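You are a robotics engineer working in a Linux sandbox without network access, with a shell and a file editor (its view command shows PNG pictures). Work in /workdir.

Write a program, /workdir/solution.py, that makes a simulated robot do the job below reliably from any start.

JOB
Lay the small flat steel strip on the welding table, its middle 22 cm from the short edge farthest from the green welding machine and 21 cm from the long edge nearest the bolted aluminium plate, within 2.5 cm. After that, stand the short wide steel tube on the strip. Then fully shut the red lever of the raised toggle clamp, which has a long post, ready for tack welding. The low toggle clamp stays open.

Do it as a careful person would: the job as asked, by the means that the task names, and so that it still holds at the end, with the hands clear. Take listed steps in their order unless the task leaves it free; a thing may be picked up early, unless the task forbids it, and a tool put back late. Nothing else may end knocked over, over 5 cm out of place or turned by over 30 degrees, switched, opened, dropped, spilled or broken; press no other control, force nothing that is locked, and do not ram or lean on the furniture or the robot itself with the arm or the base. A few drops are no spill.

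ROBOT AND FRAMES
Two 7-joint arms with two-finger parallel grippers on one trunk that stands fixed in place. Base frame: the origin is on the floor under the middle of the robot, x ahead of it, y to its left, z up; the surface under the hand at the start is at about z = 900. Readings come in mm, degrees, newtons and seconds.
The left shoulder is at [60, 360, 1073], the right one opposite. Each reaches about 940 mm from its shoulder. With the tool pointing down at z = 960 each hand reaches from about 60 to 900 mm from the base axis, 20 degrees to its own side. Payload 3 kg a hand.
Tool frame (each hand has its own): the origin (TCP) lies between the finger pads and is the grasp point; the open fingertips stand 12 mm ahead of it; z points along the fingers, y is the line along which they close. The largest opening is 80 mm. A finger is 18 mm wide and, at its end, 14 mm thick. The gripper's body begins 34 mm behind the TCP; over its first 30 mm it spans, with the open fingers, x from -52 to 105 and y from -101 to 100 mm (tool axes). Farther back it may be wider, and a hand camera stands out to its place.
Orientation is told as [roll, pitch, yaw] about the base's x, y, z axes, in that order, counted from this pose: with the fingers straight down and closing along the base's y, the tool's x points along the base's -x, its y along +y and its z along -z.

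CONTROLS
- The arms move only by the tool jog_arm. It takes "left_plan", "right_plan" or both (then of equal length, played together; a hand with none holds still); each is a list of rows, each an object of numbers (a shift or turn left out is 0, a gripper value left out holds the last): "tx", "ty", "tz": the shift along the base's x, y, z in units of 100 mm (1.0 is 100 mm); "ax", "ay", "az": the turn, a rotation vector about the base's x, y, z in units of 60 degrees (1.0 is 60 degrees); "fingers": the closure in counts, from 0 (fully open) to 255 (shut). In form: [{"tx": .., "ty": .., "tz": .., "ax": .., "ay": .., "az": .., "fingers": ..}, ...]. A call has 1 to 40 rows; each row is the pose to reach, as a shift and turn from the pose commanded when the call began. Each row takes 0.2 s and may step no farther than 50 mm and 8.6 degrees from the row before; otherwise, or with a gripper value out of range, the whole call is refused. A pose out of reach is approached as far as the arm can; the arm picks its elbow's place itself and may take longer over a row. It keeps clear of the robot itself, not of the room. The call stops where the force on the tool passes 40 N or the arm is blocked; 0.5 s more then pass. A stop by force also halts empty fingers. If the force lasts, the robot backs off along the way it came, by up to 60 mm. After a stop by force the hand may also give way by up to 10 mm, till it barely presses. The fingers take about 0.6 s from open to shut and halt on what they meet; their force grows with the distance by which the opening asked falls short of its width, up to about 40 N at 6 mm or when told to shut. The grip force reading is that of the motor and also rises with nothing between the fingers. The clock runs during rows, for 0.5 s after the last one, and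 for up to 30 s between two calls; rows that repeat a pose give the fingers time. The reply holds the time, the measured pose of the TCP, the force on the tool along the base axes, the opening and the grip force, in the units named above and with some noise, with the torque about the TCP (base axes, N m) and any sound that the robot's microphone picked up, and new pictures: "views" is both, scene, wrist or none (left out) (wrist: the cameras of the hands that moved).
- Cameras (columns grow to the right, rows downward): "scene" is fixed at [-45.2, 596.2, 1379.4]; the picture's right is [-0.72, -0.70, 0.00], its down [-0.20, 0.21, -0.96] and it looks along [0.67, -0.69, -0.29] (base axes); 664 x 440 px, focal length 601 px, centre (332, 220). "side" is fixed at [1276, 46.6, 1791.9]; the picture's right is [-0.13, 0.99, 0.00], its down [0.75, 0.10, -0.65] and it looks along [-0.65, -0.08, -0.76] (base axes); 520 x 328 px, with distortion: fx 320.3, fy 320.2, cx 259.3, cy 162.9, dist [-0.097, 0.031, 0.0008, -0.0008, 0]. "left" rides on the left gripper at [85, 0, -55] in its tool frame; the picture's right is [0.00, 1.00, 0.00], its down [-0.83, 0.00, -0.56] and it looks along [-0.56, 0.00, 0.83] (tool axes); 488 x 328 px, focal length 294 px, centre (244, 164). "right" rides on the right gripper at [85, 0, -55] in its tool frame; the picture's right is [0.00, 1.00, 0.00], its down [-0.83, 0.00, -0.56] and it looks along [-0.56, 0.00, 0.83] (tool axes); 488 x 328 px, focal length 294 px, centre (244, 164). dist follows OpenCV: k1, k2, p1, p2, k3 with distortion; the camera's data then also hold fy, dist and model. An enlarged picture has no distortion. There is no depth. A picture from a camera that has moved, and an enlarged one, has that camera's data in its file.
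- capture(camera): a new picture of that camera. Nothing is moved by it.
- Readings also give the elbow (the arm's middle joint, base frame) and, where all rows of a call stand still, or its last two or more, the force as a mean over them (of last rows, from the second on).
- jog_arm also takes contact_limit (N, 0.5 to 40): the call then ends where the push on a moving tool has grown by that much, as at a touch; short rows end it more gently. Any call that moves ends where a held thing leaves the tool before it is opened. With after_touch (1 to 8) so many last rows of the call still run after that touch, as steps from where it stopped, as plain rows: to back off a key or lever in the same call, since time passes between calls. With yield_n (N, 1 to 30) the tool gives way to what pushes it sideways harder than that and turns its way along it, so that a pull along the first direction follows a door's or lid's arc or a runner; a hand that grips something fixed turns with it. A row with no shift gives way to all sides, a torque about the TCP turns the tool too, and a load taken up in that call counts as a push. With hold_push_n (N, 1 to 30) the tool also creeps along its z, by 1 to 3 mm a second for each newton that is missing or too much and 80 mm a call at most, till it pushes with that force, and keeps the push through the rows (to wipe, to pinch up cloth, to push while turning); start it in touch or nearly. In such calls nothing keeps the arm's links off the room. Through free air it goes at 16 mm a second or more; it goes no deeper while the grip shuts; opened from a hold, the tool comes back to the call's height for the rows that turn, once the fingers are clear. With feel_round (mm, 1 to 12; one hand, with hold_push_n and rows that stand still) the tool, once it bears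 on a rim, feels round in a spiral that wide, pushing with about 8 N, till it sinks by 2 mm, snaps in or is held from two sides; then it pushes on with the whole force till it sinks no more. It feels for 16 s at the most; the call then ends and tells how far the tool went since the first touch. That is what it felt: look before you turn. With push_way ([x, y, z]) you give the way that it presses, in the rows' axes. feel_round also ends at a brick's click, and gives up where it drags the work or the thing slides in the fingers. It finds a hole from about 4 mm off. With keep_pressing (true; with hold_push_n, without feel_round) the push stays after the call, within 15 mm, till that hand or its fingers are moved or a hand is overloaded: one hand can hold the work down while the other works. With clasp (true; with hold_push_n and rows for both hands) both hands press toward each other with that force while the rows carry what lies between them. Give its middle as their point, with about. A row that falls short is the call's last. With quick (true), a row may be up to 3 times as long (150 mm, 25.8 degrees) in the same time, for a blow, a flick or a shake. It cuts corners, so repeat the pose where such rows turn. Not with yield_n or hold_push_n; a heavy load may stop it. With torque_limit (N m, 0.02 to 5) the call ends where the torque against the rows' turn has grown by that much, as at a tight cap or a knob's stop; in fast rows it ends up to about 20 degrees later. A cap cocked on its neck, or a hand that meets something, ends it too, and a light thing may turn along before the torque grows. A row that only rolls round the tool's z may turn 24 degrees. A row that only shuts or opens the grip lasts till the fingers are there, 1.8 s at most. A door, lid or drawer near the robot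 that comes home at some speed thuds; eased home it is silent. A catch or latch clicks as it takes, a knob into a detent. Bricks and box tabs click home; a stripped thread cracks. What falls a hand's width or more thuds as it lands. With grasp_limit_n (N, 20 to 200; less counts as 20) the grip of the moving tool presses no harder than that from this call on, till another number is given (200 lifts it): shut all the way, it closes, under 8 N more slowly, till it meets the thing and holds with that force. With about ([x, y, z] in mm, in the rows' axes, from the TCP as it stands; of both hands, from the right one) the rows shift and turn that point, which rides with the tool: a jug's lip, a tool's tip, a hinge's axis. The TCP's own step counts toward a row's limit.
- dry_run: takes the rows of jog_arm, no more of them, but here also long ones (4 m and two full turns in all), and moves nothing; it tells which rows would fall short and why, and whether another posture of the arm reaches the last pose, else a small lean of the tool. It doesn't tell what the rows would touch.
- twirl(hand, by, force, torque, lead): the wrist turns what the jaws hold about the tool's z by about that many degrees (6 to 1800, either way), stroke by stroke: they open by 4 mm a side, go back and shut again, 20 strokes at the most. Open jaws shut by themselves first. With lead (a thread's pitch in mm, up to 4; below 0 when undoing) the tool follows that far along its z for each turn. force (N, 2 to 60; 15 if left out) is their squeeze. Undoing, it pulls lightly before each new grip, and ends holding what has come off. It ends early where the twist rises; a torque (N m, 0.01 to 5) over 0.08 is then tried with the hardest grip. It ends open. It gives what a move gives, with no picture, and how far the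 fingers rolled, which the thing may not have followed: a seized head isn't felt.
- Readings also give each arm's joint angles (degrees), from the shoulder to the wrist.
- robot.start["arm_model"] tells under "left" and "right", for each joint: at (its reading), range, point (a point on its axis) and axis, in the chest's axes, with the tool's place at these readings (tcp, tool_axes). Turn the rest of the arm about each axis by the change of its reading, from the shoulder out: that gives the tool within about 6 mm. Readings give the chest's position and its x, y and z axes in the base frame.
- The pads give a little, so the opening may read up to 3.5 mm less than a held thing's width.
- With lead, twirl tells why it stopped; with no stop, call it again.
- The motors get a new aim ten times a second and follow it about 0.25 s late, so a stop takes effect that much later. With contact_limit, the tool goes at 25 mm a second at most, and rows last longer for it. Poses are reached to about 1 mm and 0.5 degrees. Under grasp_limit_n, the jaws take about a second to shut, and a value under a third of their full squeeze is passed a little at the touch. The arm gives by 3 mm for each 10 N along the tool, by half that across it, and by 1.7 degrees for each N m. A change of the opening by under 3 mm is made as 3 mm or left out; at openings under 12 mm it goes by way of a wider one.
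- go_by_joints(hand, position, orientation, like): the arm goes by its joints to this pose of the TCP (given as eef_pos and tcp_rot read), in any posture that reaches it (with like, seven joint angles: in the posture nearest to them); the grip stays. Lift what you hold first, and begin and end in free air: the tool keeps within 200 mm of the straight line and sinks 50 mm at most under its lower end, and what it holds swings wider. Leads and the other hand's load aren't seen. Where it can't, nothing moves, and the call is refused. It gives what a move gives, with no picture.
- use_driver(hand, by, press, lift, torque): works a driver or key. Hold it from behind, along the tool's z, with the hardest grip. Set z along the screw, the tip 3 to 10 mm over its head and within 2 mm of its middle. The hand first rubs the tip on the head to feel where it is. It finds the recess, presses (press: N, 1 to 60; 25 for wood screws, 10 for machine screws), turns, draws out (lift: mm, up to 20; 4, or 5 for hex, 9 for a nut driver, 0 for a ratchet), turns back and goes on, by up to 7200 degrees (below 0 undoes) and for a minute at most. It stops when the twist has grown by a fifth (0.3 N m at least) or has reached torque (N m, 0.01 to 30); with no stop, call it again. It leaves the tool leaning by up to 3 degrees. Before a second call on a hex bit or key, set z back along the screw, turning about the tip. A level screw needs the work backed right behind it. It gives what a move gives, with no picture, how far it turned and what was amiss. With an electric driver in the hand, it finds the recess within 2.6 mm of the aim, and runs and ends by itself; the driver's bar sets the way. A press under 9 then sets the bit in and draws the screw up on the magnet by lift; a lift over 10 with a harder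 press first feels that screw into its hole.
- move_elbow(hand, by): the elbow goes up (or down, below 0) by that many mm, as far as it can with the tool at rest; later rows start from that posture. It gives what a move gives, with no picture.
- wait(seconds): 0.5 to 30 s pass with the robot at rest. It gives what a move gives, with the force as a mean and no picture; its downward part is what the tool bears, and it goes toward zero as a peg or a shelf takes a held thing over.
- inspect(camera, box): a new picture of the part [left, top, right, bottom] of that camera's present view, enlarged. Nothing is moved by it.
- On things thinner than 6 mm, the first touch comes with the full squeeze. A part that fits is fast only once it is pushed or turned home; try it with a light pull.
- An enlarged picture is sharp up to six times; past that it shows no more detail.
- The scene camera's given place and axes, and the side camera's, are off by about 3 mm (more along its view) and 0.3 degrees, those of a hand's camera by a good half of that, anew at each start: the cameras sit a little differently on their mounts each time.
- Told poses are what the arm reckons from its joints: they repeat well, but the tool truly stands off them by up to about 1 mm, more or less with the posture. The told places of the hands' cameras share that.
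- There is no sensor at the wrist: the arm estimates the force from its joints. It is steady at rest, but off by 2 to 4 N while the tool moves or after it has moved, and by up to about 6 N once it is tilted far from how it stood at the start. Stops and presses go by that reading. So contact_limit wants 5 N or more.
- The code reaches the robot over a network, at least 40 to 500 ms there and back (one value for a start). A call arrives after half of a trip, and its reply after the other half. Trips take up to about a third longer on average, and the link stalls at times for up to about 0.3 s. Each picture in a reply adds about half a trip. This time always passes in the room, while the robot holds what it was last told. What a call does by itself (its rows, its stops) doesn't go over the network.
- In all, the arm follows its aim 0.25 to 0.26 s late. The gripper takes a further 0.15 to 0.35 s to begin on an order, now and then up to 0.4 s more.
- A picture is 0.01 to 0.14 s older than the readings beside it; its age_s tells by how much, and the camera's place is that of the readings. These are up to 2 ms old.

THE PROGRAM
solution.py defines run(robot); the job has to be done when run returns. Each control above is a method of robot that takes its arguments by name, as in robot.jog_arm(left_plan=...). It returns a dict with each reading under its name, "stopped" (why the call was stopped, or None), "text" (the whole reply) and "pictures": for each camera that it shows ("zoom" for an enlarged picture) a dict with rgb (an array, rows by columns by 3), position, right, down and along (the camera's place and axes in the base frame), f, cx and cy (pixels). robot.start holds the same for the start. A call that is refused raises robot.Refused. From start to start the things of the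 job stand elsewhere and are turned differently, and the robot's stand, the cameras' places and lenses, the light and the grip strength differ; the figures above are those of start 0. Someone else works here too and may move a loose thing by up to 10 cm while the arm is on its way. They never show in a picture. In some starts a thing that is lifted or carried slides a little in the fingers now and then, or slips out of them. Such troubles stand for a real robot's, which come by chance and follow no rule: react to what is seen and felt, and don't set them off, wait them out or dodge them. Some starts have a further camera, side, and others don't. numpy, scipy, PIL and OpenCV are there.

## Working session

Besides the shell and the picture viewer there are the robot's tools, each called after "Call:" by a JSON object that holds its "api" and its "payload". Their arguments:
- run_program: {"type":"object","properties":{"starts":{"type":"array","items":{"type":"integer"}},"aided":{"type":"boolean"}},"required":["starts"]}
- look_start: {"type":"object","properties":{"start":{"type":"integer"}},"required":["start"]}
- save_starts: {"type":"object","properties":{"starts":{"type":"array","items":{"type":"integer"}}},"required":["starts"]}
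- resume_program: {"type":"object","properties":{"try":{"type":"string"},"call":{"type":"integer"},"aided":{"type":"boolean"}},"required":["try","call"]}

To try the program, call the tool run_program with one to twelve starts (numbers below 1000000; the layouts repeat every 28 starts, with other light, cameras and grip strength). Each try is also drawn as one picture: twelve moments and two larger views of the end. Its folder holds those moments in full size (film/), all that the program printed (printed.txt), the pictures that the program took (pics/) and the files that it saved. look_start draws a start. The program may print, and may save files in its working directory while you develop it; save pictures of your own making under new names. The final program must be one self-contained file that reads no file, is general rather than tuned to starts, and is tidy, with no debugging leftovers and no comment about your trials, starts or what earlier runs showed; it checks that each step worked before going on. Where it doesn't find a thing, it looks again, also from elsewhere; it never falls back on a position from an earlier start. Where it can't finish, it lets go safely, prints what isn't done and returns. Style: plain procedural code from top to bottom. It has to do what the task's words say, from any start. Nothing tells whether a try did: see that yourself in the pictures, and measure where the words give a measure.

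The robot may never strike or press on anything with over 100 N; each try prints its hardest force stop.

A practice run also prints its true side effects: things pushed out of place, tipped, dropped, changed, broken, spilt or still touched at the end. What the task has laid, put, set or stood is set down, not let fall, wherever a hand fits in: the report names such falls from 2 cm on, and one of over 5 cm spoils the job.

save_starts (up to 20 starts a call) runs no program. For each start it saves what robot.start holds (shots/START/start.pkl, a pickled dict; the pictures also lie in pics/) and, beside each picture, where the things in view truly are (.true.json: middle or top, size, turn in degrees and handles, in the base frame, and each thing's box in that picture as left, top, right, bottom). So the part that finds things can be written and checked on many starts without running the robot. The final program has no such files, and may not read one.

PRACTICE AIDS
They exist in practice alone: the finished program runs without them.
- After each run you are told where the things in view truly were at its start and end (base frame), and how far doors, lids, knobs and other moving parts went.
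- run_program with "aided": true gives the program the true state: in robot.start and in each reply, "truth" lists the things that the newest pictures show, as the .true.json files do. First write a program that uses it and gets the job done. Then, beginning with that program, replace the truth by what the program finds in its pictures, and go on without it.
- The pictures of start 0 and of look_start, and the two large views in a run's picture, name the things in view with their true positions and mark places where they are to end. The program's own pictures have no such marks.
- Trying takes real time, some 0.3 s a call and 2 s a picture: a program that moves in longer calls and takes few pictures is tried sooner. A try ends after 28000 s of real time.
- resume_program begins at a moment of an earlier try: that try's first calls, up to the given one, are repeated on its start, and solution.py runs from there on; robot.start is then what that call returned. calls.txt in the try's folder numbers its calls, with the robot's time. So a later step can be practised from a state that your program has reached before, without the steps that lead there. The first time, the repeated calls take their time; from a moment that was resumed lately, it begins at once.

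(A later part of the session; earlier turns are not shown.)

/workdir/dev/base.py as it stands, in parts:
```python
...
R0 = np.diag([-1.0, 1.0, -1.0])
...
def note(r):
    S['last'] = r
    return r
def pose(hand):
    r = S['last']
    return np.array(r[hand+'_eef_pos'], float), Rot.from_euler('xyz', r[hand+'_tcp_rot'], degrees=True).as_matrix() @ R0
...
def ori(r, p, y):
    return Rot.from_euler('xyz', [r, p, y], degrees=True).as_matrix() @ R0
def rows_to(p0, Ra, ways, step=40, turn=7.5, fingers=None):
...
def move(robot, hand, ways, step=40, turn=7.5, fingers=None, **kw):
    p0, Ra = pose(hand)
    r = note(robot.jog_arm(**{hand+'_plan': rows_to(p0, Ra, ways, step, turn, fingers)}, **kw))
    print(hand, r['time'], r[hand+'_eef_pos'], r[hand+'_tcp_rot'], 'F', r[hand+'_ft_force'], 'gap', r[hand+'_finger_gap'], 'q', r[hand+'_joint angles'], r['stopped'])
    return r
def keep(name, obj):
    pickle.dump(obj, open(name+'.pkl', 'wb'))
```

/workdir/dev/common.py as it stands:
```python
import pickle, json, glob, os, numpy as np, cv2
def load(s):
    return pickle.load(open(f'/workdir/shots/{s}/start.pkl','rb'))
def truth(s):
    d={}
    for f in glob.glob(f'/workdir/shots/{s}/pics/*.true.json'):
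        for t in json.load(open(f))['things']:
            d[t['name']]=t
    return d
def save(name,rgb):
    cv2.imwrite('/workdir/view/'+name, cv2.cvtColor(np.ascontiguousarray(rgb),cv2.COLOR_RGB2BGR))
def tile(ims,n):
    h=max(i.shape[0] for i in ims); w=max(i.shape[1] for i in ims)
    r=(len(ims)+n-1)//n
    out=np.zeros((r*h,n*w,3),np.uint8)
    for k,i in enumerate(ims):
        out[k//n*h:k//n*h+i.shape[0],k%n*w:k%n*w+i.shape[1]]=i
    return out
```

View /workdir/view/a.png

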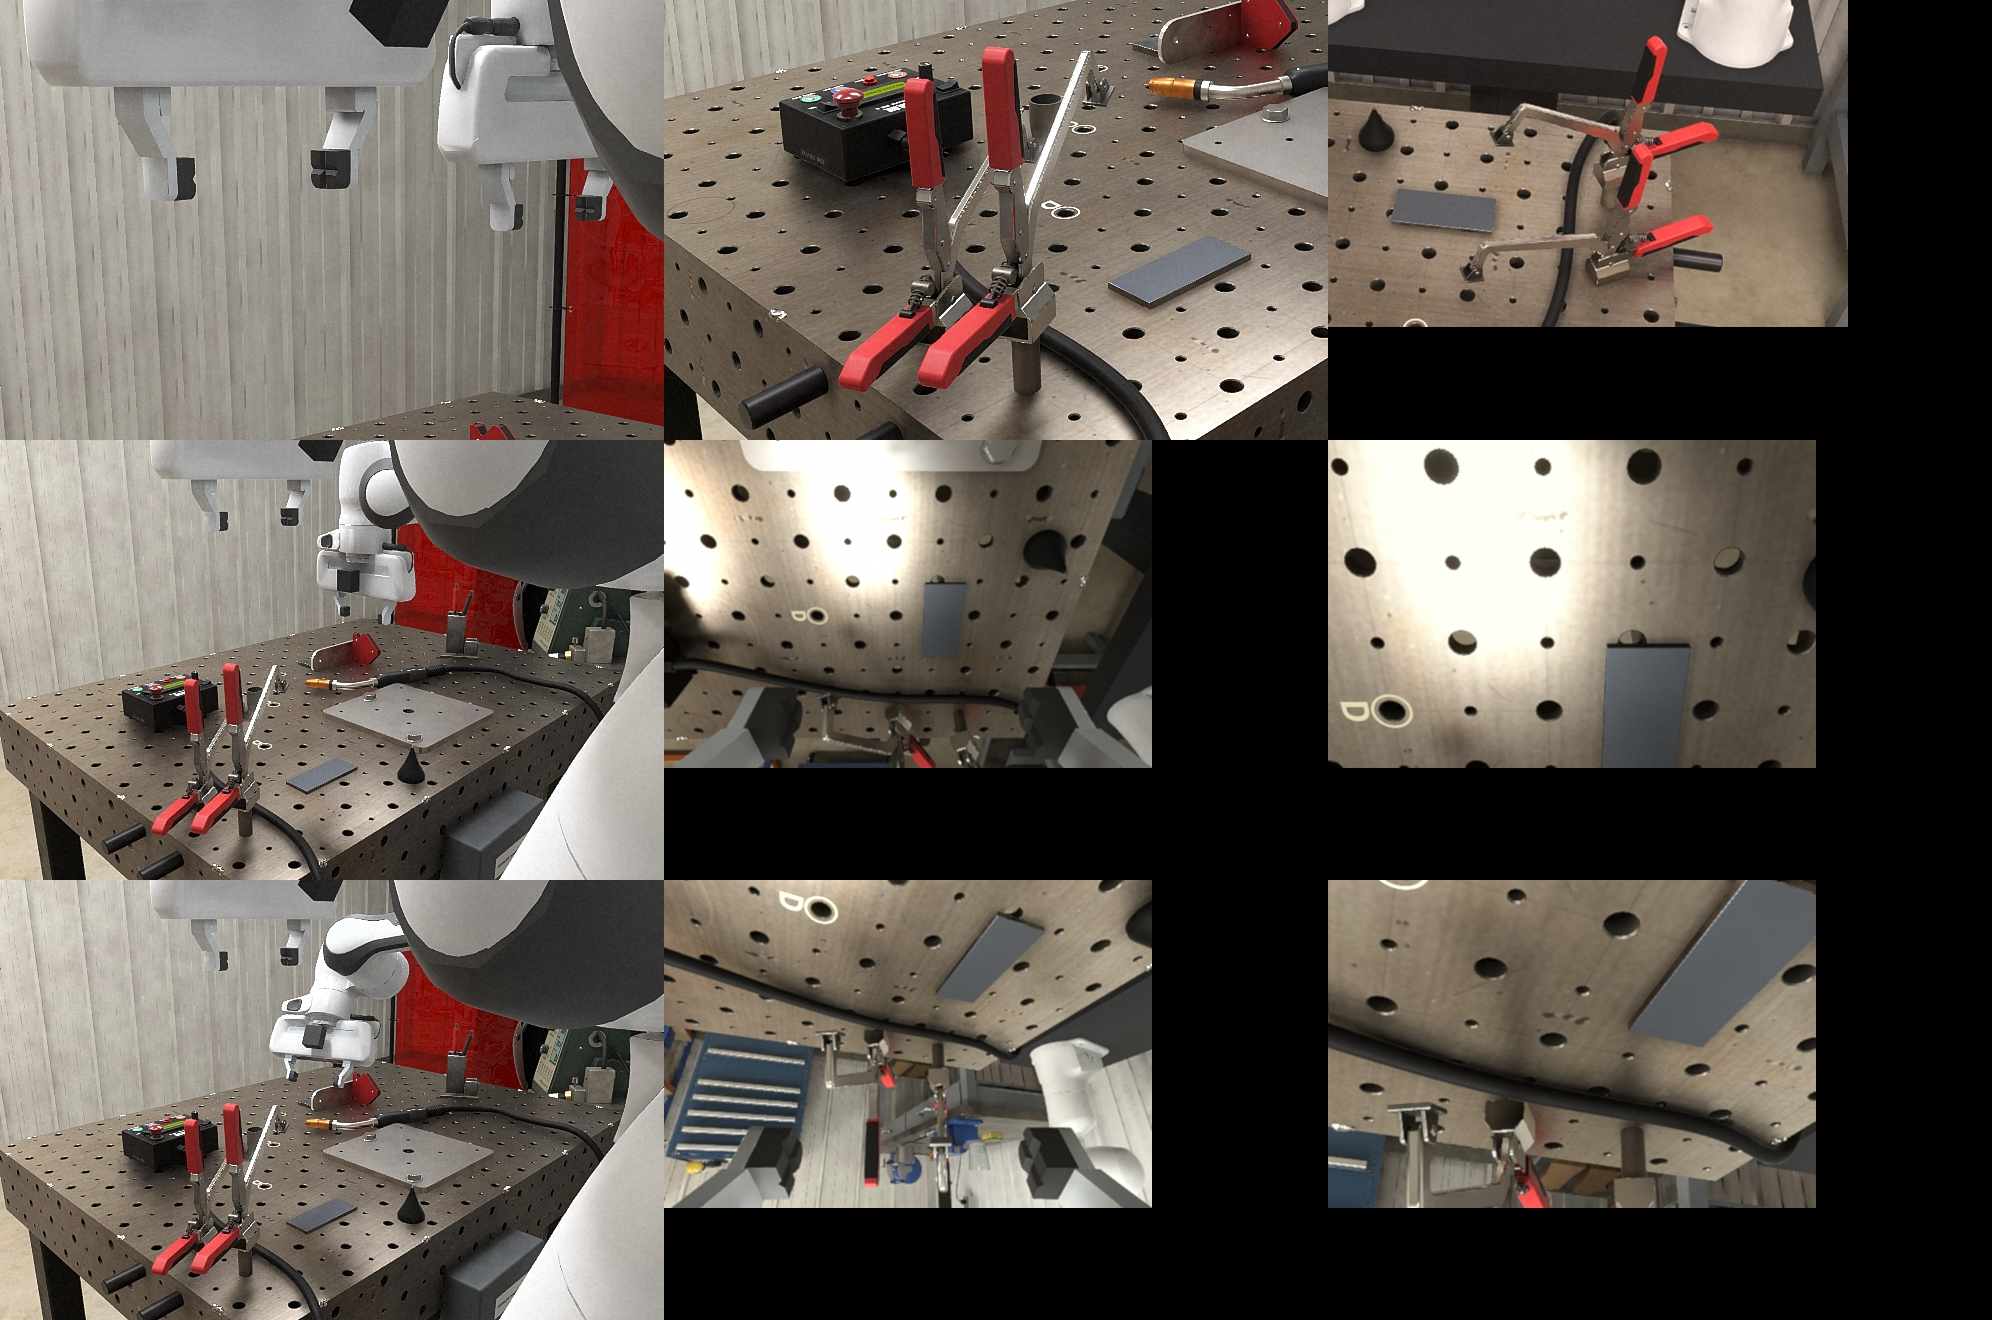

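View /workdir/view/b.png

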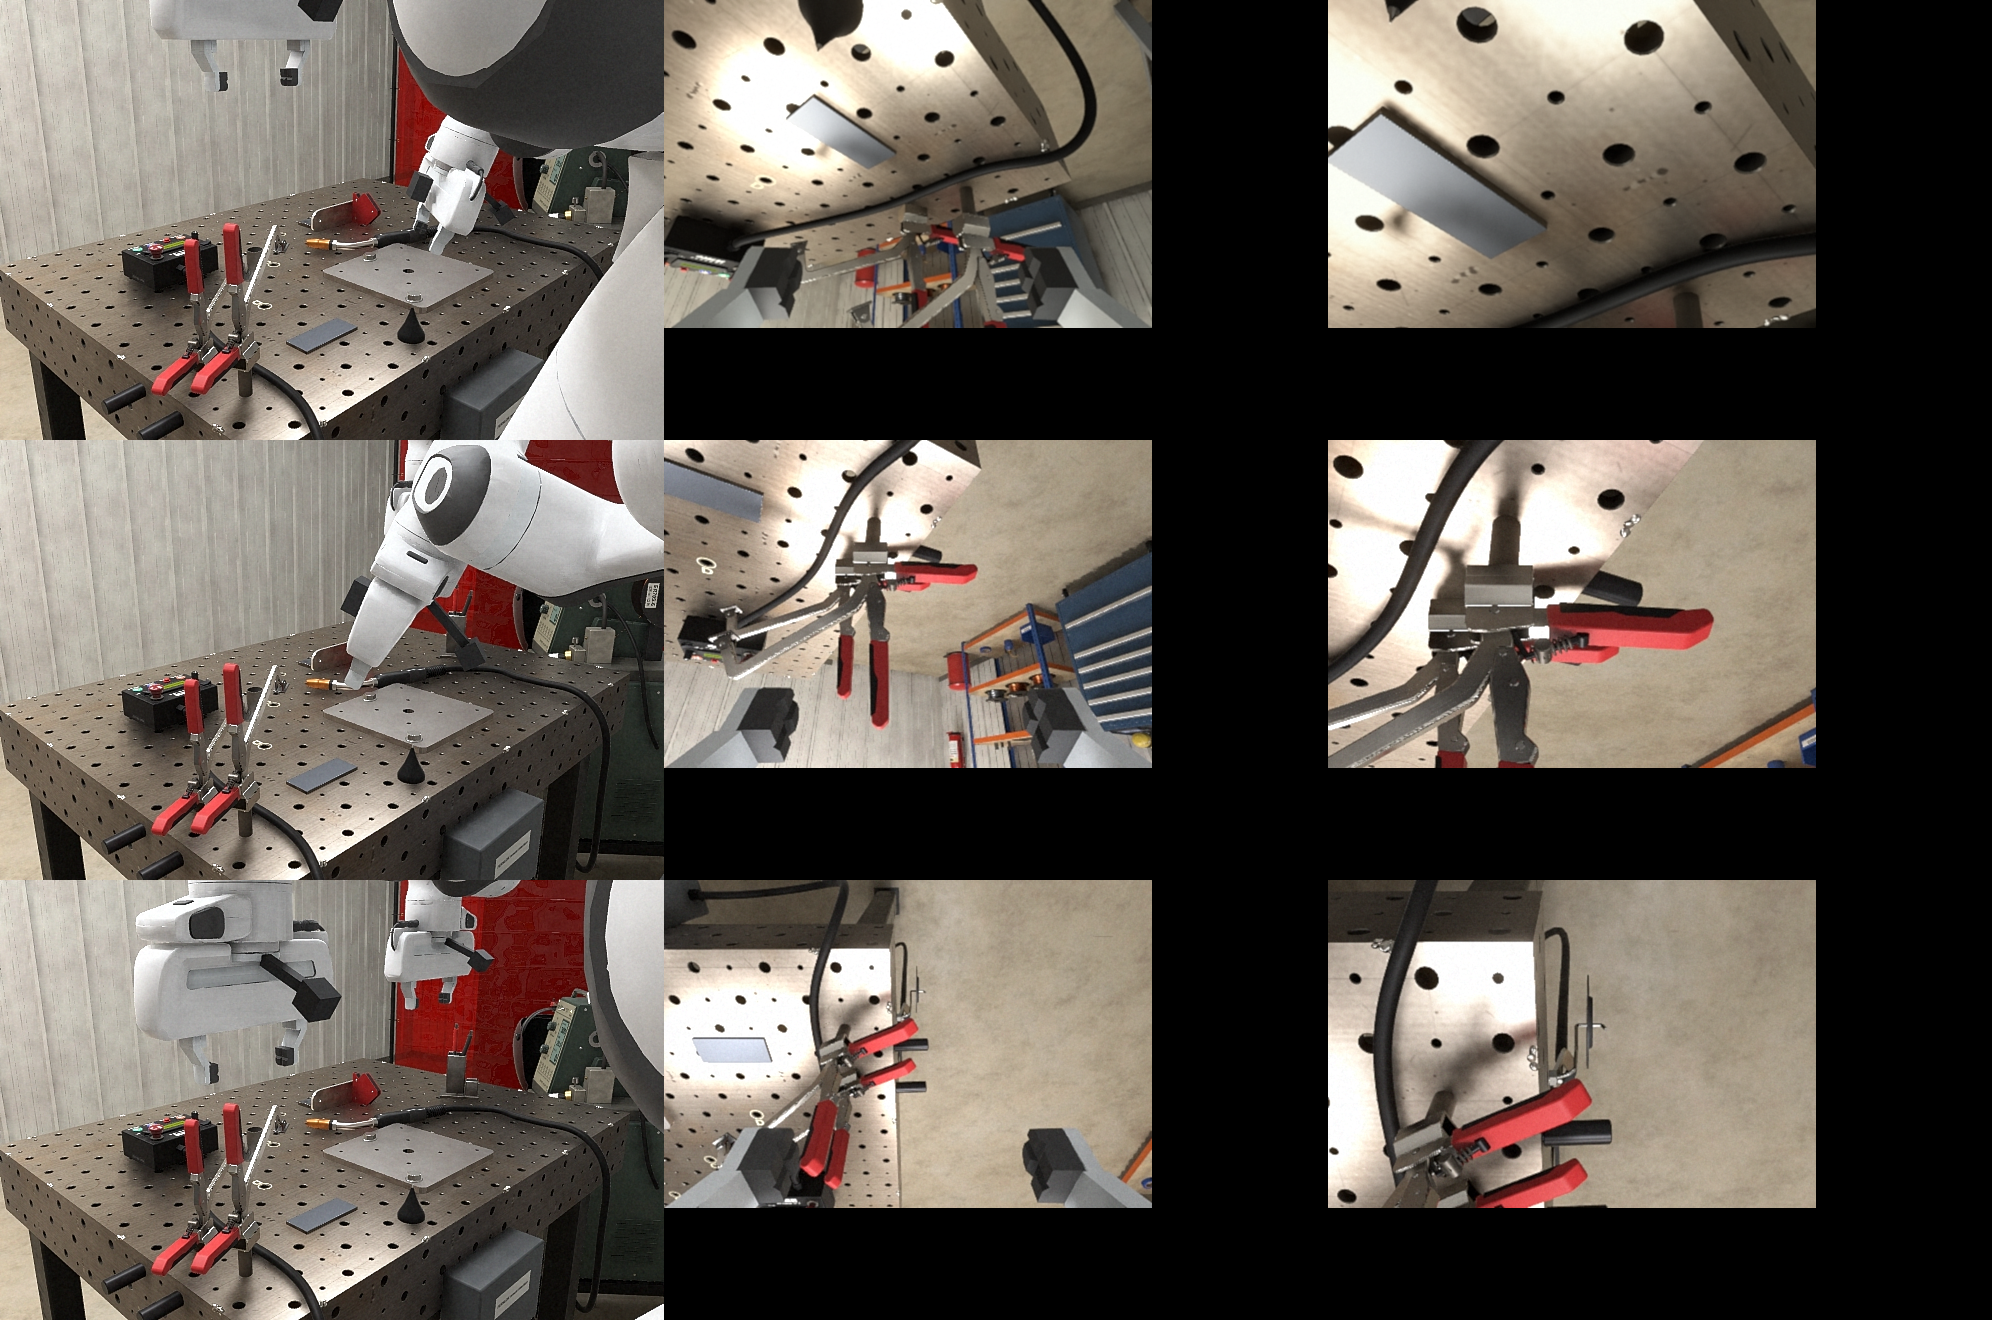

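```bash
cd /workdir; cat > dev/e2.py <<'E'
def tr(r, n):
    for t in r.get('truth', []):
        if t['name'] == n: return t
def run(robot):
    note(robot.start)
    pics = []
    def shot(r, cam, hand=None):
        p = dict(r['pictures'][cam]); p['poses'] = {h: pose(h) for h in ('left','right')}; pics.append(p)
    # left camera looks along -y at the right hand
    move(robot, 'right', [((520,-200,1230), ori(0,0,0))])
    r = move(robot, 'left', [((500,130,1300), ori(0,-50,-90))], views='wrist'); shot(r,'left')
    r = robot.inspect(camera='left', box=[122,82,366,246]); shot(r,'zoom')
    r = robot.inspect(camera='left', box=[122,0,366,164]); shot(r,'zoom')
    r = move(robot, 'right', [((520,-200,1230), ori(0,0,90))])
    r = robot.capture(camera='left'); shot(r,'left')
    r = robot.inspect(camera='left', box=[122,40,366,204]); shot(r,'zoom')
    r = move(robot, 'right', [((520,-200,1230), ori(0,0,0))])
    r = move(robot, 'left', [((400,120,1300), ori(0,0,0)), ((370,-20,1130), ori(0,-35,27))], views='wrist'); shot(r,'left')
    r = robot.inspect(camera='left', box=[122,100,488,328]); shot(r,'zoom')
    r = robot.inspect(camera='left', box=[122,130,305,253]); shot(r,'zoom')
    keep('pics', pics)
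    A = np.array([563,141,977.]); u = np.array([-.455,.8905,0]); z = np.array([0,0,1.])
    R = ori(0,0,-63)
    P = lambda a, b: A + a*u + (b-977)*z
    move(robot, 'left', [((370,20,1250), ori(0,0,0)), (P(-15,1220), R)], fingers=255)
    move(robot, 'left', [(P(-15,1132), R)], step=15, contact_limit=10)
    for a, b in [(5,1132),(20,1130),(35,1127),(50,1120),(65,1110),(78,1098),(88,1085),(95,1072),(99,1062),(101,1054),(102,1048),(102,1043),(102,1038),(102,1034)]:
        r = move(robot, 'left', [(P(a,b), R)], step=5, views='scene')
        print('   ', tr(r,'raised bench clamp lever'), tr(r,'raised bench clamp arm')['now'], tr(r,'raised bench clamp pad'), [l for l in r['text'].split('\n') if 'sound' in l or 'heard' in l])
        if r['stopped']: break
    print(r['text'])
    r = move(robot, 'left', [(P(102,1120), R)], step=15, views='both')
    print('   ', tr(r,'raised bench clamp lever'), tr(r,'raised bench clamp arm')['now'], tr(r,'raised bench clamp pad'))
    robot.inspect(camera='scene', box=[130,230,400,420])
E
cat dev/base.py dev/e2.py > solution.py
```

```text
(no output)
```

Call:
{"api": "run_program", "payload": {"starts": [0], "aided": true}}

```text
start 0: the program ran to its end; ended at 53 s after 29 calls; force stops 0; side effects: none; picture: runs/004_start0/film.png
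truly, at the start (base frame, mm): steel coupon middle [604.0, -51.0, 903.0], turned -180.0 degrees; welding table rear corner top [650.0, -60.0, 900.0], turned 90.0 degrees; tube offcut middle [960.0, -194.0, 915.0], turned -149.0 degrees; raised bench clamp lever middle [556.0, 156.0, 1080.0], turned to 0.7 degrees (shut 118.0, open 0.0); raised bench clamp pad middle [628.0, 16.0, 1074.0], turned to -0.0 degrees (shut -25.0, open 35.0); raised bench clamp arm middle [588.0, 94.0, 1049.0], turned to 0.5 degrees (shut 0.0, open 43.0); low bench clamp lever middle [661.0, 150.0, 1033.0], turned to 0.3 degrees (shut 104.0, open 0.0); black pointer cone middle [497.0, -153.0, 928.0], turned 90.0 degrees; low bench clamp pad middle [741.0, -1.0, 988.0], turned to -0.0 degrees (shut -25.0, open 35.0); raised bench clamp middle [538.0, 191.0, 935.0], turned 117.0 degrees; low bench clamp arm middle [698.0, 80.0, 986.0], turned to 0.1 degrees (shut 0.0, open 28.0)
truly, at the end (base frame, mm): steel coupon middle [604.0, -51.0, 903.0], turned -180.0 degrees; welding table rear corner top [650.0, -60.0, 900.0], turned 90.0 degrees; tube offcut middle [960.0, -194.0, 915.0], turned -149.0 degrees; raised bench clamp lever middle [536.0, 194.0, 1012.0], turned to 118.2 degrees (shut 118.0, open 0.0); raised bench clamp middle [538.0, 190.0, 935.0], turned 118.0 degrees; low bench clamp lever middle [661.0, 150.0, 1033.0], turned to 0.3 degrees (shut 104.0, open 0.0); raised bench clamp arm middle [604.0, 64.0, 995.0], turned to 42.3 degrees (shut 0.0, open 43.0); low bench clamp middle [639.0, 190.0, 911.0], turned 118.0 degrees; long stop pin middle [613.0, 239.0, 873.0], turned -90.0 degrees; low bench clamp arm middle [698.0, 80.0, 986.0], turned to 0.1 degrees (shut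 0.0, open 28.0); long stop pin middle [715.0, 239.0, 873.0], turned -90.0 degrees; raised bench clamp pad middle [642.0, -9.0, 955.0], turned to 0.0 degrees (shut -25.0, open 35.0); black pointer cone middle [497.0, -153.0, 928.0], turned 90.0 degrees; pendant lead middle [548.0, 65.0, 830.0]; low bench clamp pad middle [741.0, -1.0, 988.0], turned to -0.0 degrees (shut -25.0, open 35.0)
truly, parts that move: raised bench clamp lever turns from 118 (shut) to 0 (open) degrees: 0.7 at the start, 0.7 to 118.2 on the way, 118.2 at the end; raised bench clamp pad turns from -25 (shut) to 35 (open) degrees: -0 at the start, -0 to -0 on the way, 0 at the end; raised bench clamp arm turns from 0 (shut) to 43 (open) degrees: 0.5 at the start, 0.5 to 42.4 on the way, 42.3 at the end; low bench clamp lever turns from 104 (shut) to 0 (open) degrees: 0.3 at the start, 0.3 to 0.3 on the way, 0.3 at the end; low bench clamp pad turns from -25 (shut) to 35 (open) degrees: -0 at the start, -0 to -0 on the way, -0 at the end; low bench clamp arm turns from 0 (shut) to 28 (open) degrees: 0.1 at the start, 0.1 to 0.1 on the way, 0.1 at the end
 [-0.89, -0.46, 0.0], 'pivot': [643.0, -10.0, 959.0], 'now': 0.0, 'shut_open': [-25.0, 35.0]} []
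left 48.5 [517.3, 232.1, 1037.8] [-0.1, 0.1, -63.1] F [-0.4, 0.2, 0.6] gap 0.0 q [6.4, -10.2, 9.0, 135.2, 1.9, 55.0, -49.0] None
    {'name': 'raised bench clamp lever', 'centre': [535.0, 196.0, 1011.0], 'handles': [[516.0, 232.0, 1017.0]], 'moves': 'turns', 'axis': [-0.89, -0.46, 0.0], 'pivot': [569.0, 130.0, 1004.0], 'now': 118.2, 'shut_open': [118.0, 0.0]} 42.3 {'name': 'raised bench clamp pad', 'centre': [642.0, -8.0, 958.0], 'moves': 'turns', 'axis': [-0.89, -0.46, 0.0], 'pivot': [642.0, -9.0, 962.0], 'now': 0.0, 'shut_open': [-25.0, 35.0]} []
left 49.7 [516.2, 231.3, 1036.6] [0.5, 0.3, -63.0] F [-2.0, 1.2, 5.7] gap 0.0 q [6.4, -10.4, 9.2, 135.7, 1.4, 54.5, -48.3] None
    {'name': 'raised bench clamp lever', 'centre': [534.0, 196.0, 1010.0], 'handles': [[515.0, 233.0, 1016.0]], 'moves': 'turns', 'axis': [-0.89, -0.46, -0.01], 'pivot': [568.0, 131.0, 1004.0], 'now': 118.2, 'shut_open': [118.0, 0.0]} 42.3 {'name': 'raised bench clamp pad', 'centre': [641.0, -8.0, 960.0], 'moves': 'turns', 'axis': [-0.89, -0.46, -0.01], 'pivot': [641.0, -9.0, 964.0], 'now': 0.0, 'shut_open': [-25.0, 35.0]} []
time: 49.7
left_eef_pos: [516.2, 231.3, 1036.6]
left_tcp_rot: [0.5, 0.3, -63.0]
left_ft_force: [-2.0, 1.2, 5.7]
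left_moment: [0.15, 0.02, 0.04]
left_finger_gap: 0.0
left_grip_force: 30.5
left_joint angles: [6.4, -10.4, 9.2, 135.7, 1.4, 54.5, -48.3]
left_elbow: [80.9, 344.0, 1399.1]
right_eef_pos: [520.3, -199.9, 1230.0]
right_tcp_rot: [0.1, 0.0, 0.2]
right_ft_force: [-0.3, 0.1, -0.1]
right_moment: [-0.08, -0.13, -0.05]
right_finger_gap: 80.0
right_grip_force: 0.2
right_joint angles: [13.7, -13.2, 4.8, 109.8, 1.2, 83.4, 18.0]
right_elbow: [66.0, -351.0, 1399.0]
left joints allow a turn about the tool's z of: [160.0, -170.0]
chest position: [0.1, 0.0, 1073.1]
chest axes: [[1.0, 0.0, 0.0001], [0.0, 1.0, 0.0], [-0.0001, 0.0, 1.0]]
left 51.8 [516.3, 231.6, 1117.8] [0.0, 0.1, -63.1] F [-0.8, 0.6, -0.7] gap 0.0 q [6.6, -14.7, 8.4, 127.6, 2.3, 67.0, -49.2] None
    {'name': 'raised bench clamp lever', 'centre': [536.0, 194.0, 1011.0], 'handles': [[517.0, 230.0, 1019.0]], 'moves': 'turns', 'axis': [-0.89, -0.46, 0.0], 'pivot': [570.0, 129.0, 1003.0], 'now': 118.2, 'shut_open': [118.0, 0.0]} 42.3 {'name': 'raised bench clamp pad', 'centre': [642.0, -9.0, 955.0], 'moves': 'turns', 'axis': [-0.89, -0.46, 0.0], 'pivot': [643.0, -10.0, 959.0], 'now': 0.0, 'shut_open': [-25.0, 35.0]}
```

```bash
cd /workdir; cut -c1-330 runs/004_start0/printed.txt | sed "s/'name': 'raised bench clamp//g; s/'moves': 'turns', 'axis': \[[^]]*\],//g; s/'shut_open.*0\]} \([0-9]\)/arm \1/" | cut -c1-170 | head -44; cd dev; python3 -c "
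from common import *
P=pickle.load(open('/workdir/runs/004_start0/pics.pkl','rb'))
for i,p in enumerate(P): print(i,p['rgb'].shape,p['position'],p['f'])
save('a.png',tile([p['rgb'] for p in P],3))
"
```

```text
right 1.3 [519.7, -199.8, 1229.7] [0.1, -0.1, 0.0] F [2.3, 1.8, -1.3] gap 80.0 q [14.6, -13.4, 4.0, 110.0, 1.0, 83.2, 18.4] None
left 4.9 [499.3, 129.0, 1300.7] [0.1, -50.1, -90.2] F [-1.0, -1.8, 0.9] gap 80.0 q [36.5, -22.1, -20.0, 118.5, 42.8, 70.8, -83.7] None
right 9.0 [520.5, -200.1, 1230.0] [0.1, 0.1, 90.0] F [-1.4, 1.6, 0.3] gap 80.0 q [22.4, -13.1, -2.8, 109.7, -0.7, 83.5, -70.3] None
right 13.0 [520.4, -200.0, 1230.0] [0.1, 0.0, -0.1] F [-1.3, 0.9, 0.5] gap 80.0 q [13.6, -13.2, 4.8, 109.8, 1.2, 83.4, 18.3] None
left 18.5 [370.8, -18.7, 1129.7] [-0.1, -34.6, 26.8] F [0.4, 1.9, -0.9] gap 80.0 q [-2.1, -26.8, 57.0, 130.0, -13.7, 59.5, 86.4] None
left 23.4 [570.1, 127.4, 1219.9] [0.1, -0.3, -62.7] F [-0.7, -2.3, -0.9] gap 0.0 q [9.9, -0.4, 14.6, 97.1, 0.2, 82.9, -38.3] None
left 28.4 [568.9, 127.2, 1132.4] [0.1, -0.3, -63.2] F [0.8, 1.0, -1.1] gap 0.0 q [10.0, -0.3, 14.6, 109.8, 0.2, 70.2, -38.8] None
left 30.2 [560.7, 145.0, 1132.2] [0.0, 0.1, -63.2] F [0.0, 0.2, 0.0] gap 0.0 q [9.3, -2.7, 13.7, 112.5, 0.7, 70.2, -40.5] None
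    { lever', 'centre': [553.0, 160.0, 1080.0], 'handles': [[551.0, 163.0, 1121.0]],  'pivot': [559.0, 149.0, 1006.0], 'now': 0.8, arm 0.6 { pad', 'centre': [625.0, 19.0,
left 31.9 [553.9, 159.5, 1130.0] [-0.1, 0.1, -62.7] F [0.0, 0.3, 0.2] gap 0.0 q [8.7, -4.7, 13.0, 115.1, 1.1, 69.6, -41.5] None
    { lever', 'centre': [551.0, 163.0, 1077.0], 'handles': [[546.0, 174.0, 1117.0]],  'pivot': [563.0, 140.0, 1007.0], 'now': 30.9, arm 19.9 { pad', 'centre': [637.0, -3.
left 33.5 [547.8, 171.8, 1126.4] [0.0, 0.0, -63.3] F [-2.4, 1.2, 0.0] gap 0.0 q [8.3, -6.5, 12.3, 117.7, 1.5, 68.7, -43.3] None
    { lever', 'centre': [548.0, 168.0, 1072.0], 'handles': [[540.0, 184.0, 1109.0]],  'pivot': [565.0, 137.0, 1007.0], 'now': 47.8, arm 28.2 { pad', 'centre': [639.0, -8.
left 35.3 [539.5, 185.6, 1119.9] [-0.1, 0.1, -62.8] F [-1.8, 1.1, -1.5] gap 0.0 q [7.8, -8.4, 11.6, 120.7, 1.8, 67.7, -44.2] None
    { lever', 'centre': [545.0, 175.0, 1064.0], 'handles': [[533.0, 195.0, 1099.0]],  'pivot': [566.0, 134.0, 1006.0], 'now': 62.4, arm 33.8 { pad', 'centre': [640.0, -9.
left 37.0 [533.2, 199.3, 1110.0] [-0.1, 0.1, -62.8] F [-1.0, 0.3, 0.6] gap 0.0 q [7.4, -9.9, 10.8, 123.8, 2.0, 66.1, -45.6] None
    { lever', 'centre': [542.0, 180.0, 1056.0], 'handles': [[528.0, 205.0, 1086.0]],  'pivot': [567.0, 133.0, 1005.0], 'now': 74.7, arm 37.4 { pad', 'centre': [641.0, -9.
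left 38.7 [527.6, 209.6, 1098.4] [0.4, -0.2, -63.1] F [-0.3, 0.6, 0.4] gap 0.0 q [7.1, -11.2, 10.2, 127.0, 2.1, 63.7, -46.9] None
    { lever', 'centre': [539.0, 185.0, 1048.0], 'handles': [[524.0, 214.0, 1074.0]],  'pivot': [568.0, 132.0, 1005.0], 'now': 84.8, arm 39.7 { pad', 'centre': [641.0, -8.
left 40.5 [522.5, 219.5, 1085.0] [-0.1, 0.1, -63.1] F [-0.9, 1.8, -0.7] gap 0.0 q [6.8, -11.6, 9.6, 129.4, 2.2, 62.2, -47.9] None
    { lever', 'centre': [538.0, 189.0, 1039.0], 'handles': [[521.0, 221.0, 1060.0]],  'pivot': [568.0, 131.0, 1004.0], 'now': 94.5, arm 41.2 { pad', 'centre': [641.0, -8.
left 42.0 [520.3, 225.6, 1071.8] [-0.1, 0.1, -63.1] F [0.7, 0.3, -0.7] gap 0.0 q [6.6, -11.6, 9.3, 131.4, 2.1, 60.2, -48.5] None
    { lever', 'centre': [537.0, 192.0, 1031.0], 'handles': [[519.0, 226.0, 1048.0]],  'pivot': [569.0, 131.0, 1004.0], 'now': 101.8, arm 41.9 { pad', 'centre': [641.0, -8
left 43.5 [517.7, 229.4, 1062.2] [-0.1, 0.1, -63.1] F [0.2, 1.0, -0.6] gap 0.0 q [6.5, -11.7, 9.1, 132.9, 2.1, 58.8, -48.9] None
    { lever', 'centre': [535.0, 194.0, 1025.0], 'handles': [[517.0, 228.0, 1039.0]],  'pivot': [568.0, 131.0, 1004.0], 'now': 106.7, arm 42.2 { pad', 'centre': [641.0, -8
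left 44.8 [517.3, 230.7, 1054.1] [0.1, -0.4, -62.6] F [-0.4, -0.1, -0.6] gap 0.0 q [6.4, -11.5, 9.0, 134.2, 2.4, 56.9, -48.7] None
    { lever', 'centre': [535.0, 194.0, 1020.0], 'handles': [[517.0, 229.0, 1031.0]],  'pivot': [569.0, 130.0, 1004.0], 'now': 111.2, arm 42.4 { pad', 'centre': [642.0, -8
left 46.1 [516.5, 231.5, 1047.7] [-0.1, 0.1, -63.1] F [0.5, 0.3, -0.3] gap 0.0 q [6.4, -11.0, 9.0, 134.5, 2.0, 56.5, -49.0] None
    { lever', 'centre': [536.0, 193.0, 1016.0], 'handles': [[517.0, 229.0, 1026.0]],  'pivot': [570.0, 129.0, 1003.0], 'now': 114.6, arm 42.4 { pad', 'centre': [642.0, -9
left 47.2 [516.4, 232.5, 1043.4] [0.0, 0.0, -63.1] F [-0.6, -0.4, -0.6] gap 0.0 q [6.4, -10.8, 9.0, 134.9, 2.0, 55.8, -49.1] None
    { lever', 'centre': [536.0, 194.0, 1013.0], 'handles': [[517.0, 230.0, 1022.0]],  'pivot': [570.0, 128.0, 1003.0], 'now': 116.8, arm 42.4 { pad', 'centre': [642.0, -9
left 48.5 [517.3, 232.1, 1037.8] [-0.1, 0.1, -63.1] F [-0.4, 0.2, 0.6] gap 0.0 q [6.4, -10.2, 9.0, 135.2, 1.9, 55.0, -49.0] None
    { lever', 'centre': [535.0, 196.0, 1011.0], 'handles': [[516.0, 232.0, 1017.0]],  'pivot': [569.0, 130.0, 1004.0], 'now': 118.2, arm 42.3 { pad', 'centre': [642.0, -8
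left 49.7 [516.2, 231.3, 1036.6] [0.5, 0.3, -63.0] F [-2.0, 1.2, 5.7] gap 0.0 q [6.4, -10.4, 9.2, 135.7, 1.4, 54.5, -48.3] None
    { lever', 'centre': [534.0, 196.0, 1010.0], 'handles': [[515.0, 233.0, 1016.0]],  'pivot': [568.0, 131.0, 1004.0], 'now': 118.2, arm 42.3 { pad', 'centre': [641.0, -8
time: 49.7
left_eef_pos: [516.2, 231.3, 1036.6]
left_tcp_rot: [0.5, 0.3, -63.0]
left_ft_force: [-2.0, 1.2, 5.7]
left_moment: [0.15, 0.02, 0.04]
left_finger_gap: 0.0
left_grip_force: 30.5
left_joint angles: [6.4, -10.4, 9.2, 135.7, 1.4, 54.5, -48.3]
left_elbow: [80.9, 344.0, 1399.1]
0 (328, 488, 3) [ 499.1  226.2 1270.4] 294.2
1 (328, 488, 3) [ 499.3  226.3 1270.4] 588.3
2 (328, 488, 3) [ 499.2  226.4 1270.4] 588.3
3 (328, 488, 3) [ 499.2  226.4 1270.4] 294.2
4 (328, 488, 3) [ 499.2  226.4 1270.4] 588.3
5 (328, 488, 3) [ 280.   -63.8 1126.4] 294.2
6 (328, 488, 3) [ 280.   -63.8 1126.3] 392.2
7 (328, 488, 3) [ 280.   -63.8 1126.3] 784.4
```

View /workdir/view/a.png

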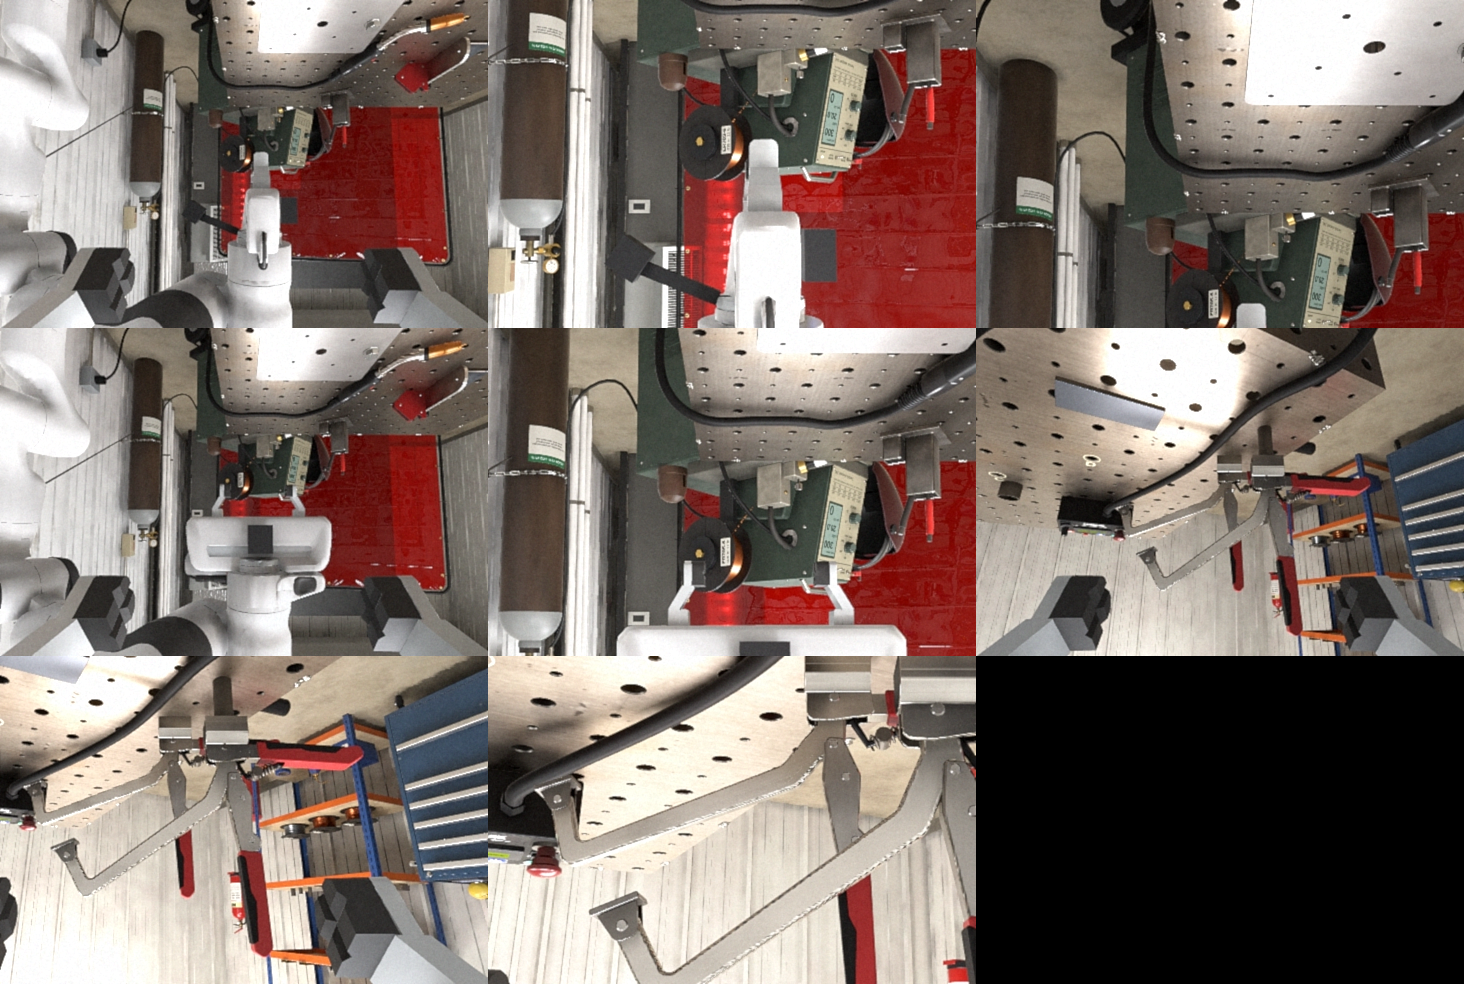

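```bash
cd /workdir/dev; cat >> common.py <<'E'
def proj(p, X):
    d=np.asarray(X,float)-p['position']
    z=d@p['along']
    return np.stack([p['cx']+p['f']*(d@p['right'])/z, p['cy']+p['f']*(d@p['down'])/z],-1), z
def rect(p, O, U, V, ur, vr, res=0.5, grid=20, flipv=True):
    us=np.arange(ur[0],ur[1],res); vs=np.arange(vr[0],vr[1],res)
    if flipv: vs=vs[::-1]
    X=np.array(O,float)+us[None,:,None]*np.array(U,float)+vs[:,None,None]*np.array(V,float)
    uv,z=proj(p,X)
    im=cv2.remap(p['rgb'],(uv[...,0]-.5).astype('f4'),(uv[...,1]-.5).astype('f4'),cv2.INTER_CUBIC)
    if grid:
        ov=im.copy()
        for i,u in enumerate(us):
            if abs(u%grid)<1e-6: cv2.line(ov,(i,0),(i,len(vs)),(0,255,255),1); cv2.putText(im,str(int(u)),(i-10,10),0,.35,(0,255,0));cv2.putText(ov,str(int(u)),(i-10,10),0,.35,(0,255,0))
        for i,v in enumerate(vs):
            if abs(v%grid)<1e-6: cv2.line(ov,(0,i),(len(us),i),(0,255,255),1); cv2.putText(im,str(int(v)),(0,i+3),0,.35,(0,255,0));cv2.putText(ov,str(int(v)),(0,i+3),0,.35,(0,255,0))
        im=cv2.addWeighted(im,.7,ov,.3,0)
    return im
E
python3 -c "
from common import *
P=pickle.load(open('/workdir/runs/004_start0/pics.pkl','rb'))
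Q=pickle.load(open('/workdir/runs/003_start0/pics.pkl','rb'))
p,R=P[1]['poses']['right']
a=rect(P[1],p,R[:,0],-R[:,2],(-80,130),(-30,180),res=1/3,grid=10*0+20)
p,R=P[3]['poses']['right']
b=rect(P[3],p,R[:,1],-R[:,2],(-130,130),(-30,180),res=1/3)
u=[-.455,.8905,0]
c=rect(P[6],[563,141,0],u,[0,0,1],(-190,150),(890,1170),res=.4)
d=rect(P[6],[665,141,0],[-.47,.883,0],[0,0,1],(-190,150),(890,1170),res=.4)
save('a.png',tile([a,b,c,d],2))
"
```

```text
(no output)
```

View /workdir/view/a.png

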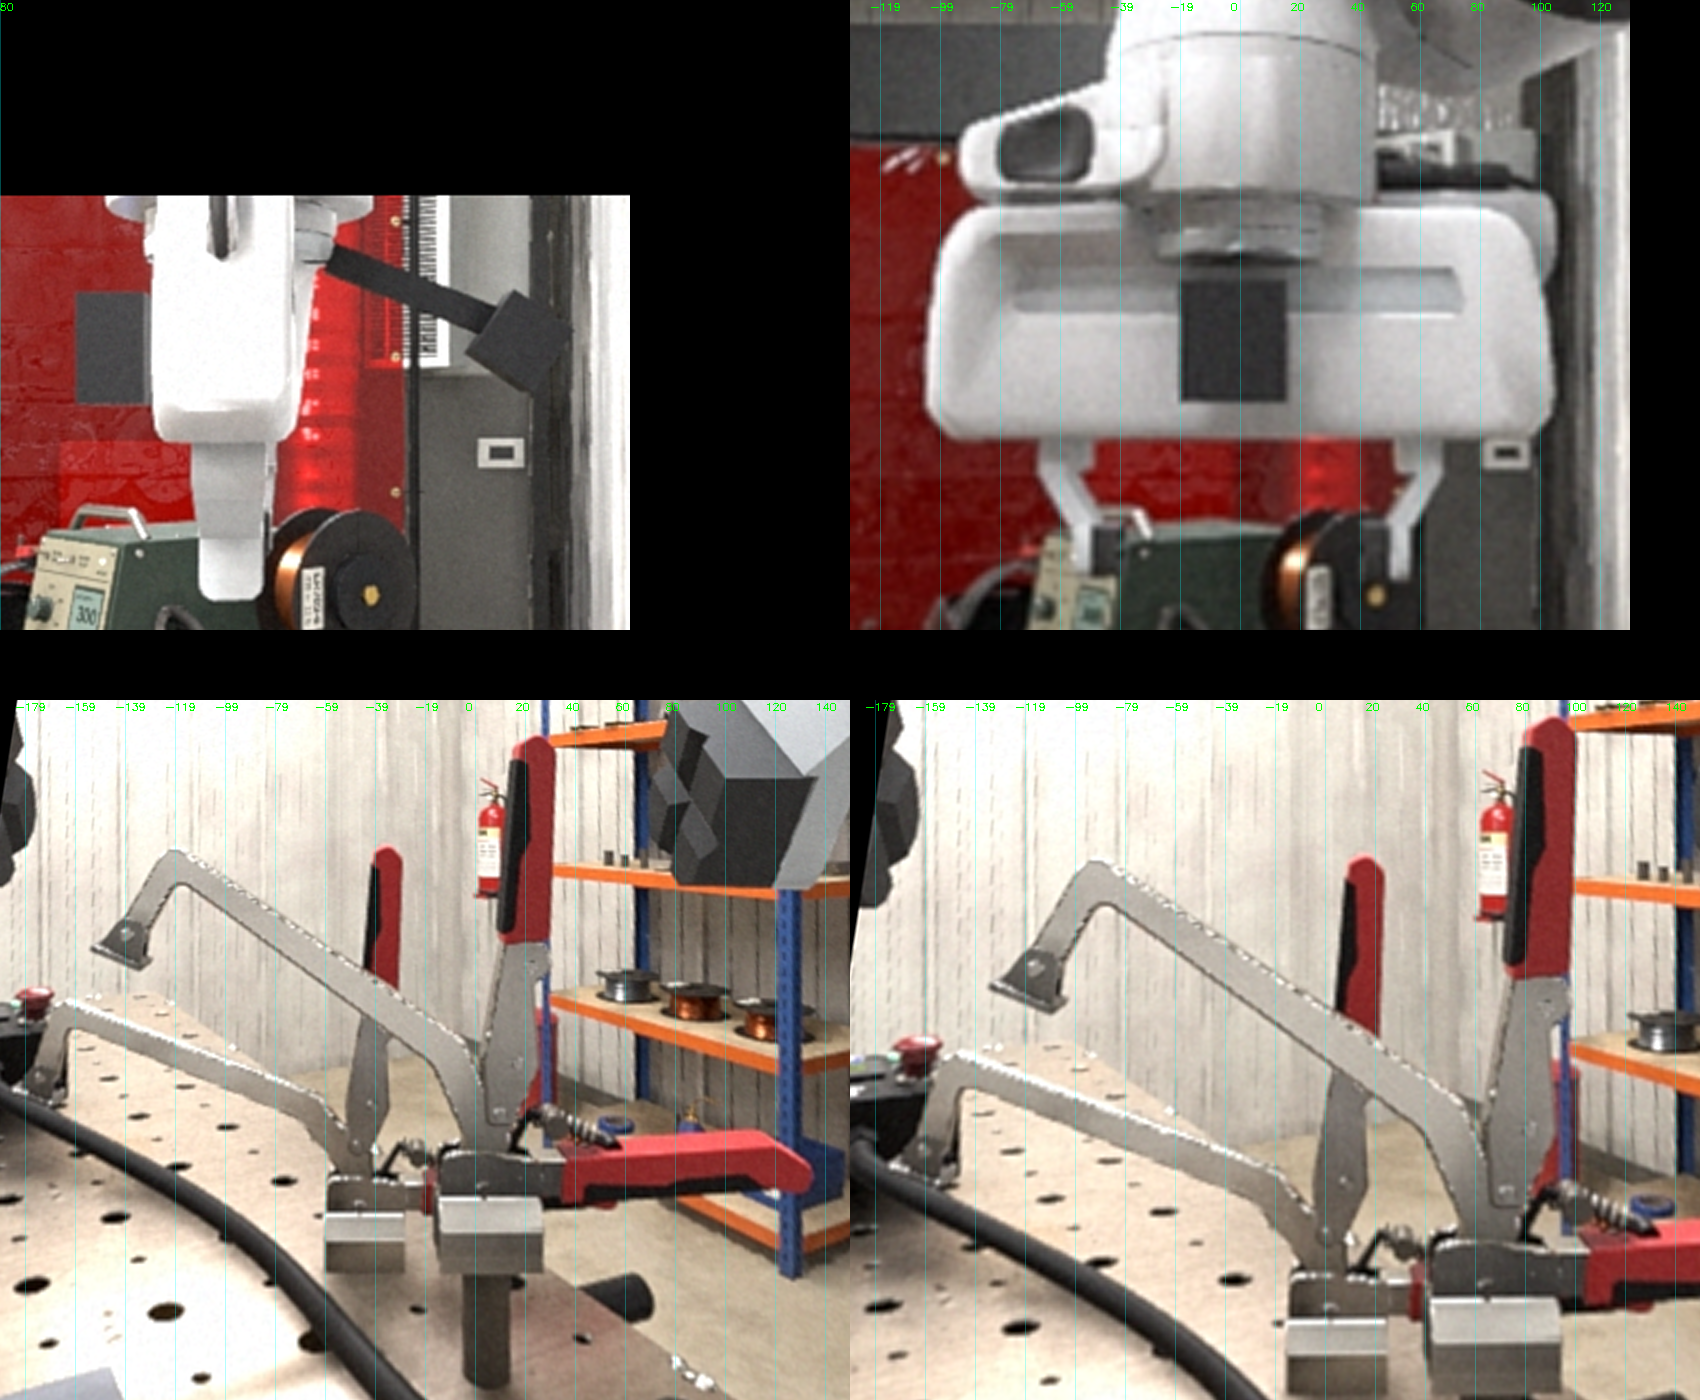

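```bash
cd /workdir; cat >> dev/base.py <<'E'
def tr(r, n):
    for t in r.get('truth', []):
        if t['name'] == n: return t
def grip_ori(heading, tilt, top):
    # fingers point toward heading, tilted from the vertical; camera on the upper side if top
    return Rot.from_euler('z', heading, degrees=True).as_matrix() @ Rot.from_euler('y', -tilt, degrees=True).as_matrix() @ Rot.from_euler('z', 180 if top else 0, degrees=True).as_matrix() @ R0
def fingers(robot, hand, c, n=4, **kw):
    r = note(robot.jog_arm(**{hand+'_plan': [{'fingers': c}]*n}, **kw))
    print(hand, 'fingers', r['time'], r[hand+'_eef_pos'], 'F', r[hand+'_ft_force'], 'gap', r[hand+'_finger_gap'], r[hand+'_grip_force'], r['stopped'])
    return r
E
cat > dev/e3.py <<'E'
def run(robot):
    note(robot.start)
    T = np.array(tr(robot.start,'tube offcut')['centre'])
    move(robot, 'left', [((400,350,1300), ori(0,0,0))])
    sh = np.array([60,-360,1073.])
    h = np.degrees(np.arctan2(T[1]-sh[1], T[0]-sh[0]))
    e = np.array([np.cos(np.radians(h)), np.sin(np.radians(h)), 0])
    move(robot, 'right', [((600,-250,1200), ori(0,0,90)), ((650,-250,1150), ori(0,0,180+h))])
    move(robot, 'right', [(sh*[1,1,0]+e*800+[0,0,1020], grip_ori(h,50,True))], views='both')
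    for tilt in (35,45,50,55,60,65):
        for d in (890,900,910,915,920,925,930,935):
            t = robot.dry_run(right_plan=rows_to(*pose('right'), [(sh*[1,1,0]+e*d+[0,0,925], grip_ori(h,tilt,True))], 1000, 1000))['text']
            if 'every row' not in t:
                print(tilt, d, t); break
    R = grip_ori(h,55,True)
    G = T*[1,1,0]+[0,0,924]-e*4
    move(robot, 'right', [(G-e*50+[0,0,30], R)], views='both')
    r = move(robot, 'right', [(G, R)], step=10, views='both')
    print(r['text'])
    fingers(robot, 'right', 255, 6, views='both')
    r = move(robot, 'right', [(G-e*15+[0,0,10], R), (G-e*100+[0,0,12], R)], step=10, views='both')
    print(tr(r,'tube offcut'))
    r = move(robot, 'right', [((700,-130,936), grip_ori(35,55,True))], step=20, views='both')
    print(tr(r,'tube offcut'))
    r = move(robot, 'right', [((700,-130,920), grip_ori(35,55,True))], step=3, contact_limit=6, views='both')
    print(tr(r,'tube offcut'))
    r = fingers(robot, 'right', 0, 4, views='both')
    print(tr(r,'tube offcut'))
    r = move(robot, 'right', [((660,-160,1000), grip_ori(35,55,True))], step=20, views='both')
    print(tr(r,'tube offcut'))
E
cat dev/base.py dev/e3.py > solution.py
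```

```text
(no output)
```

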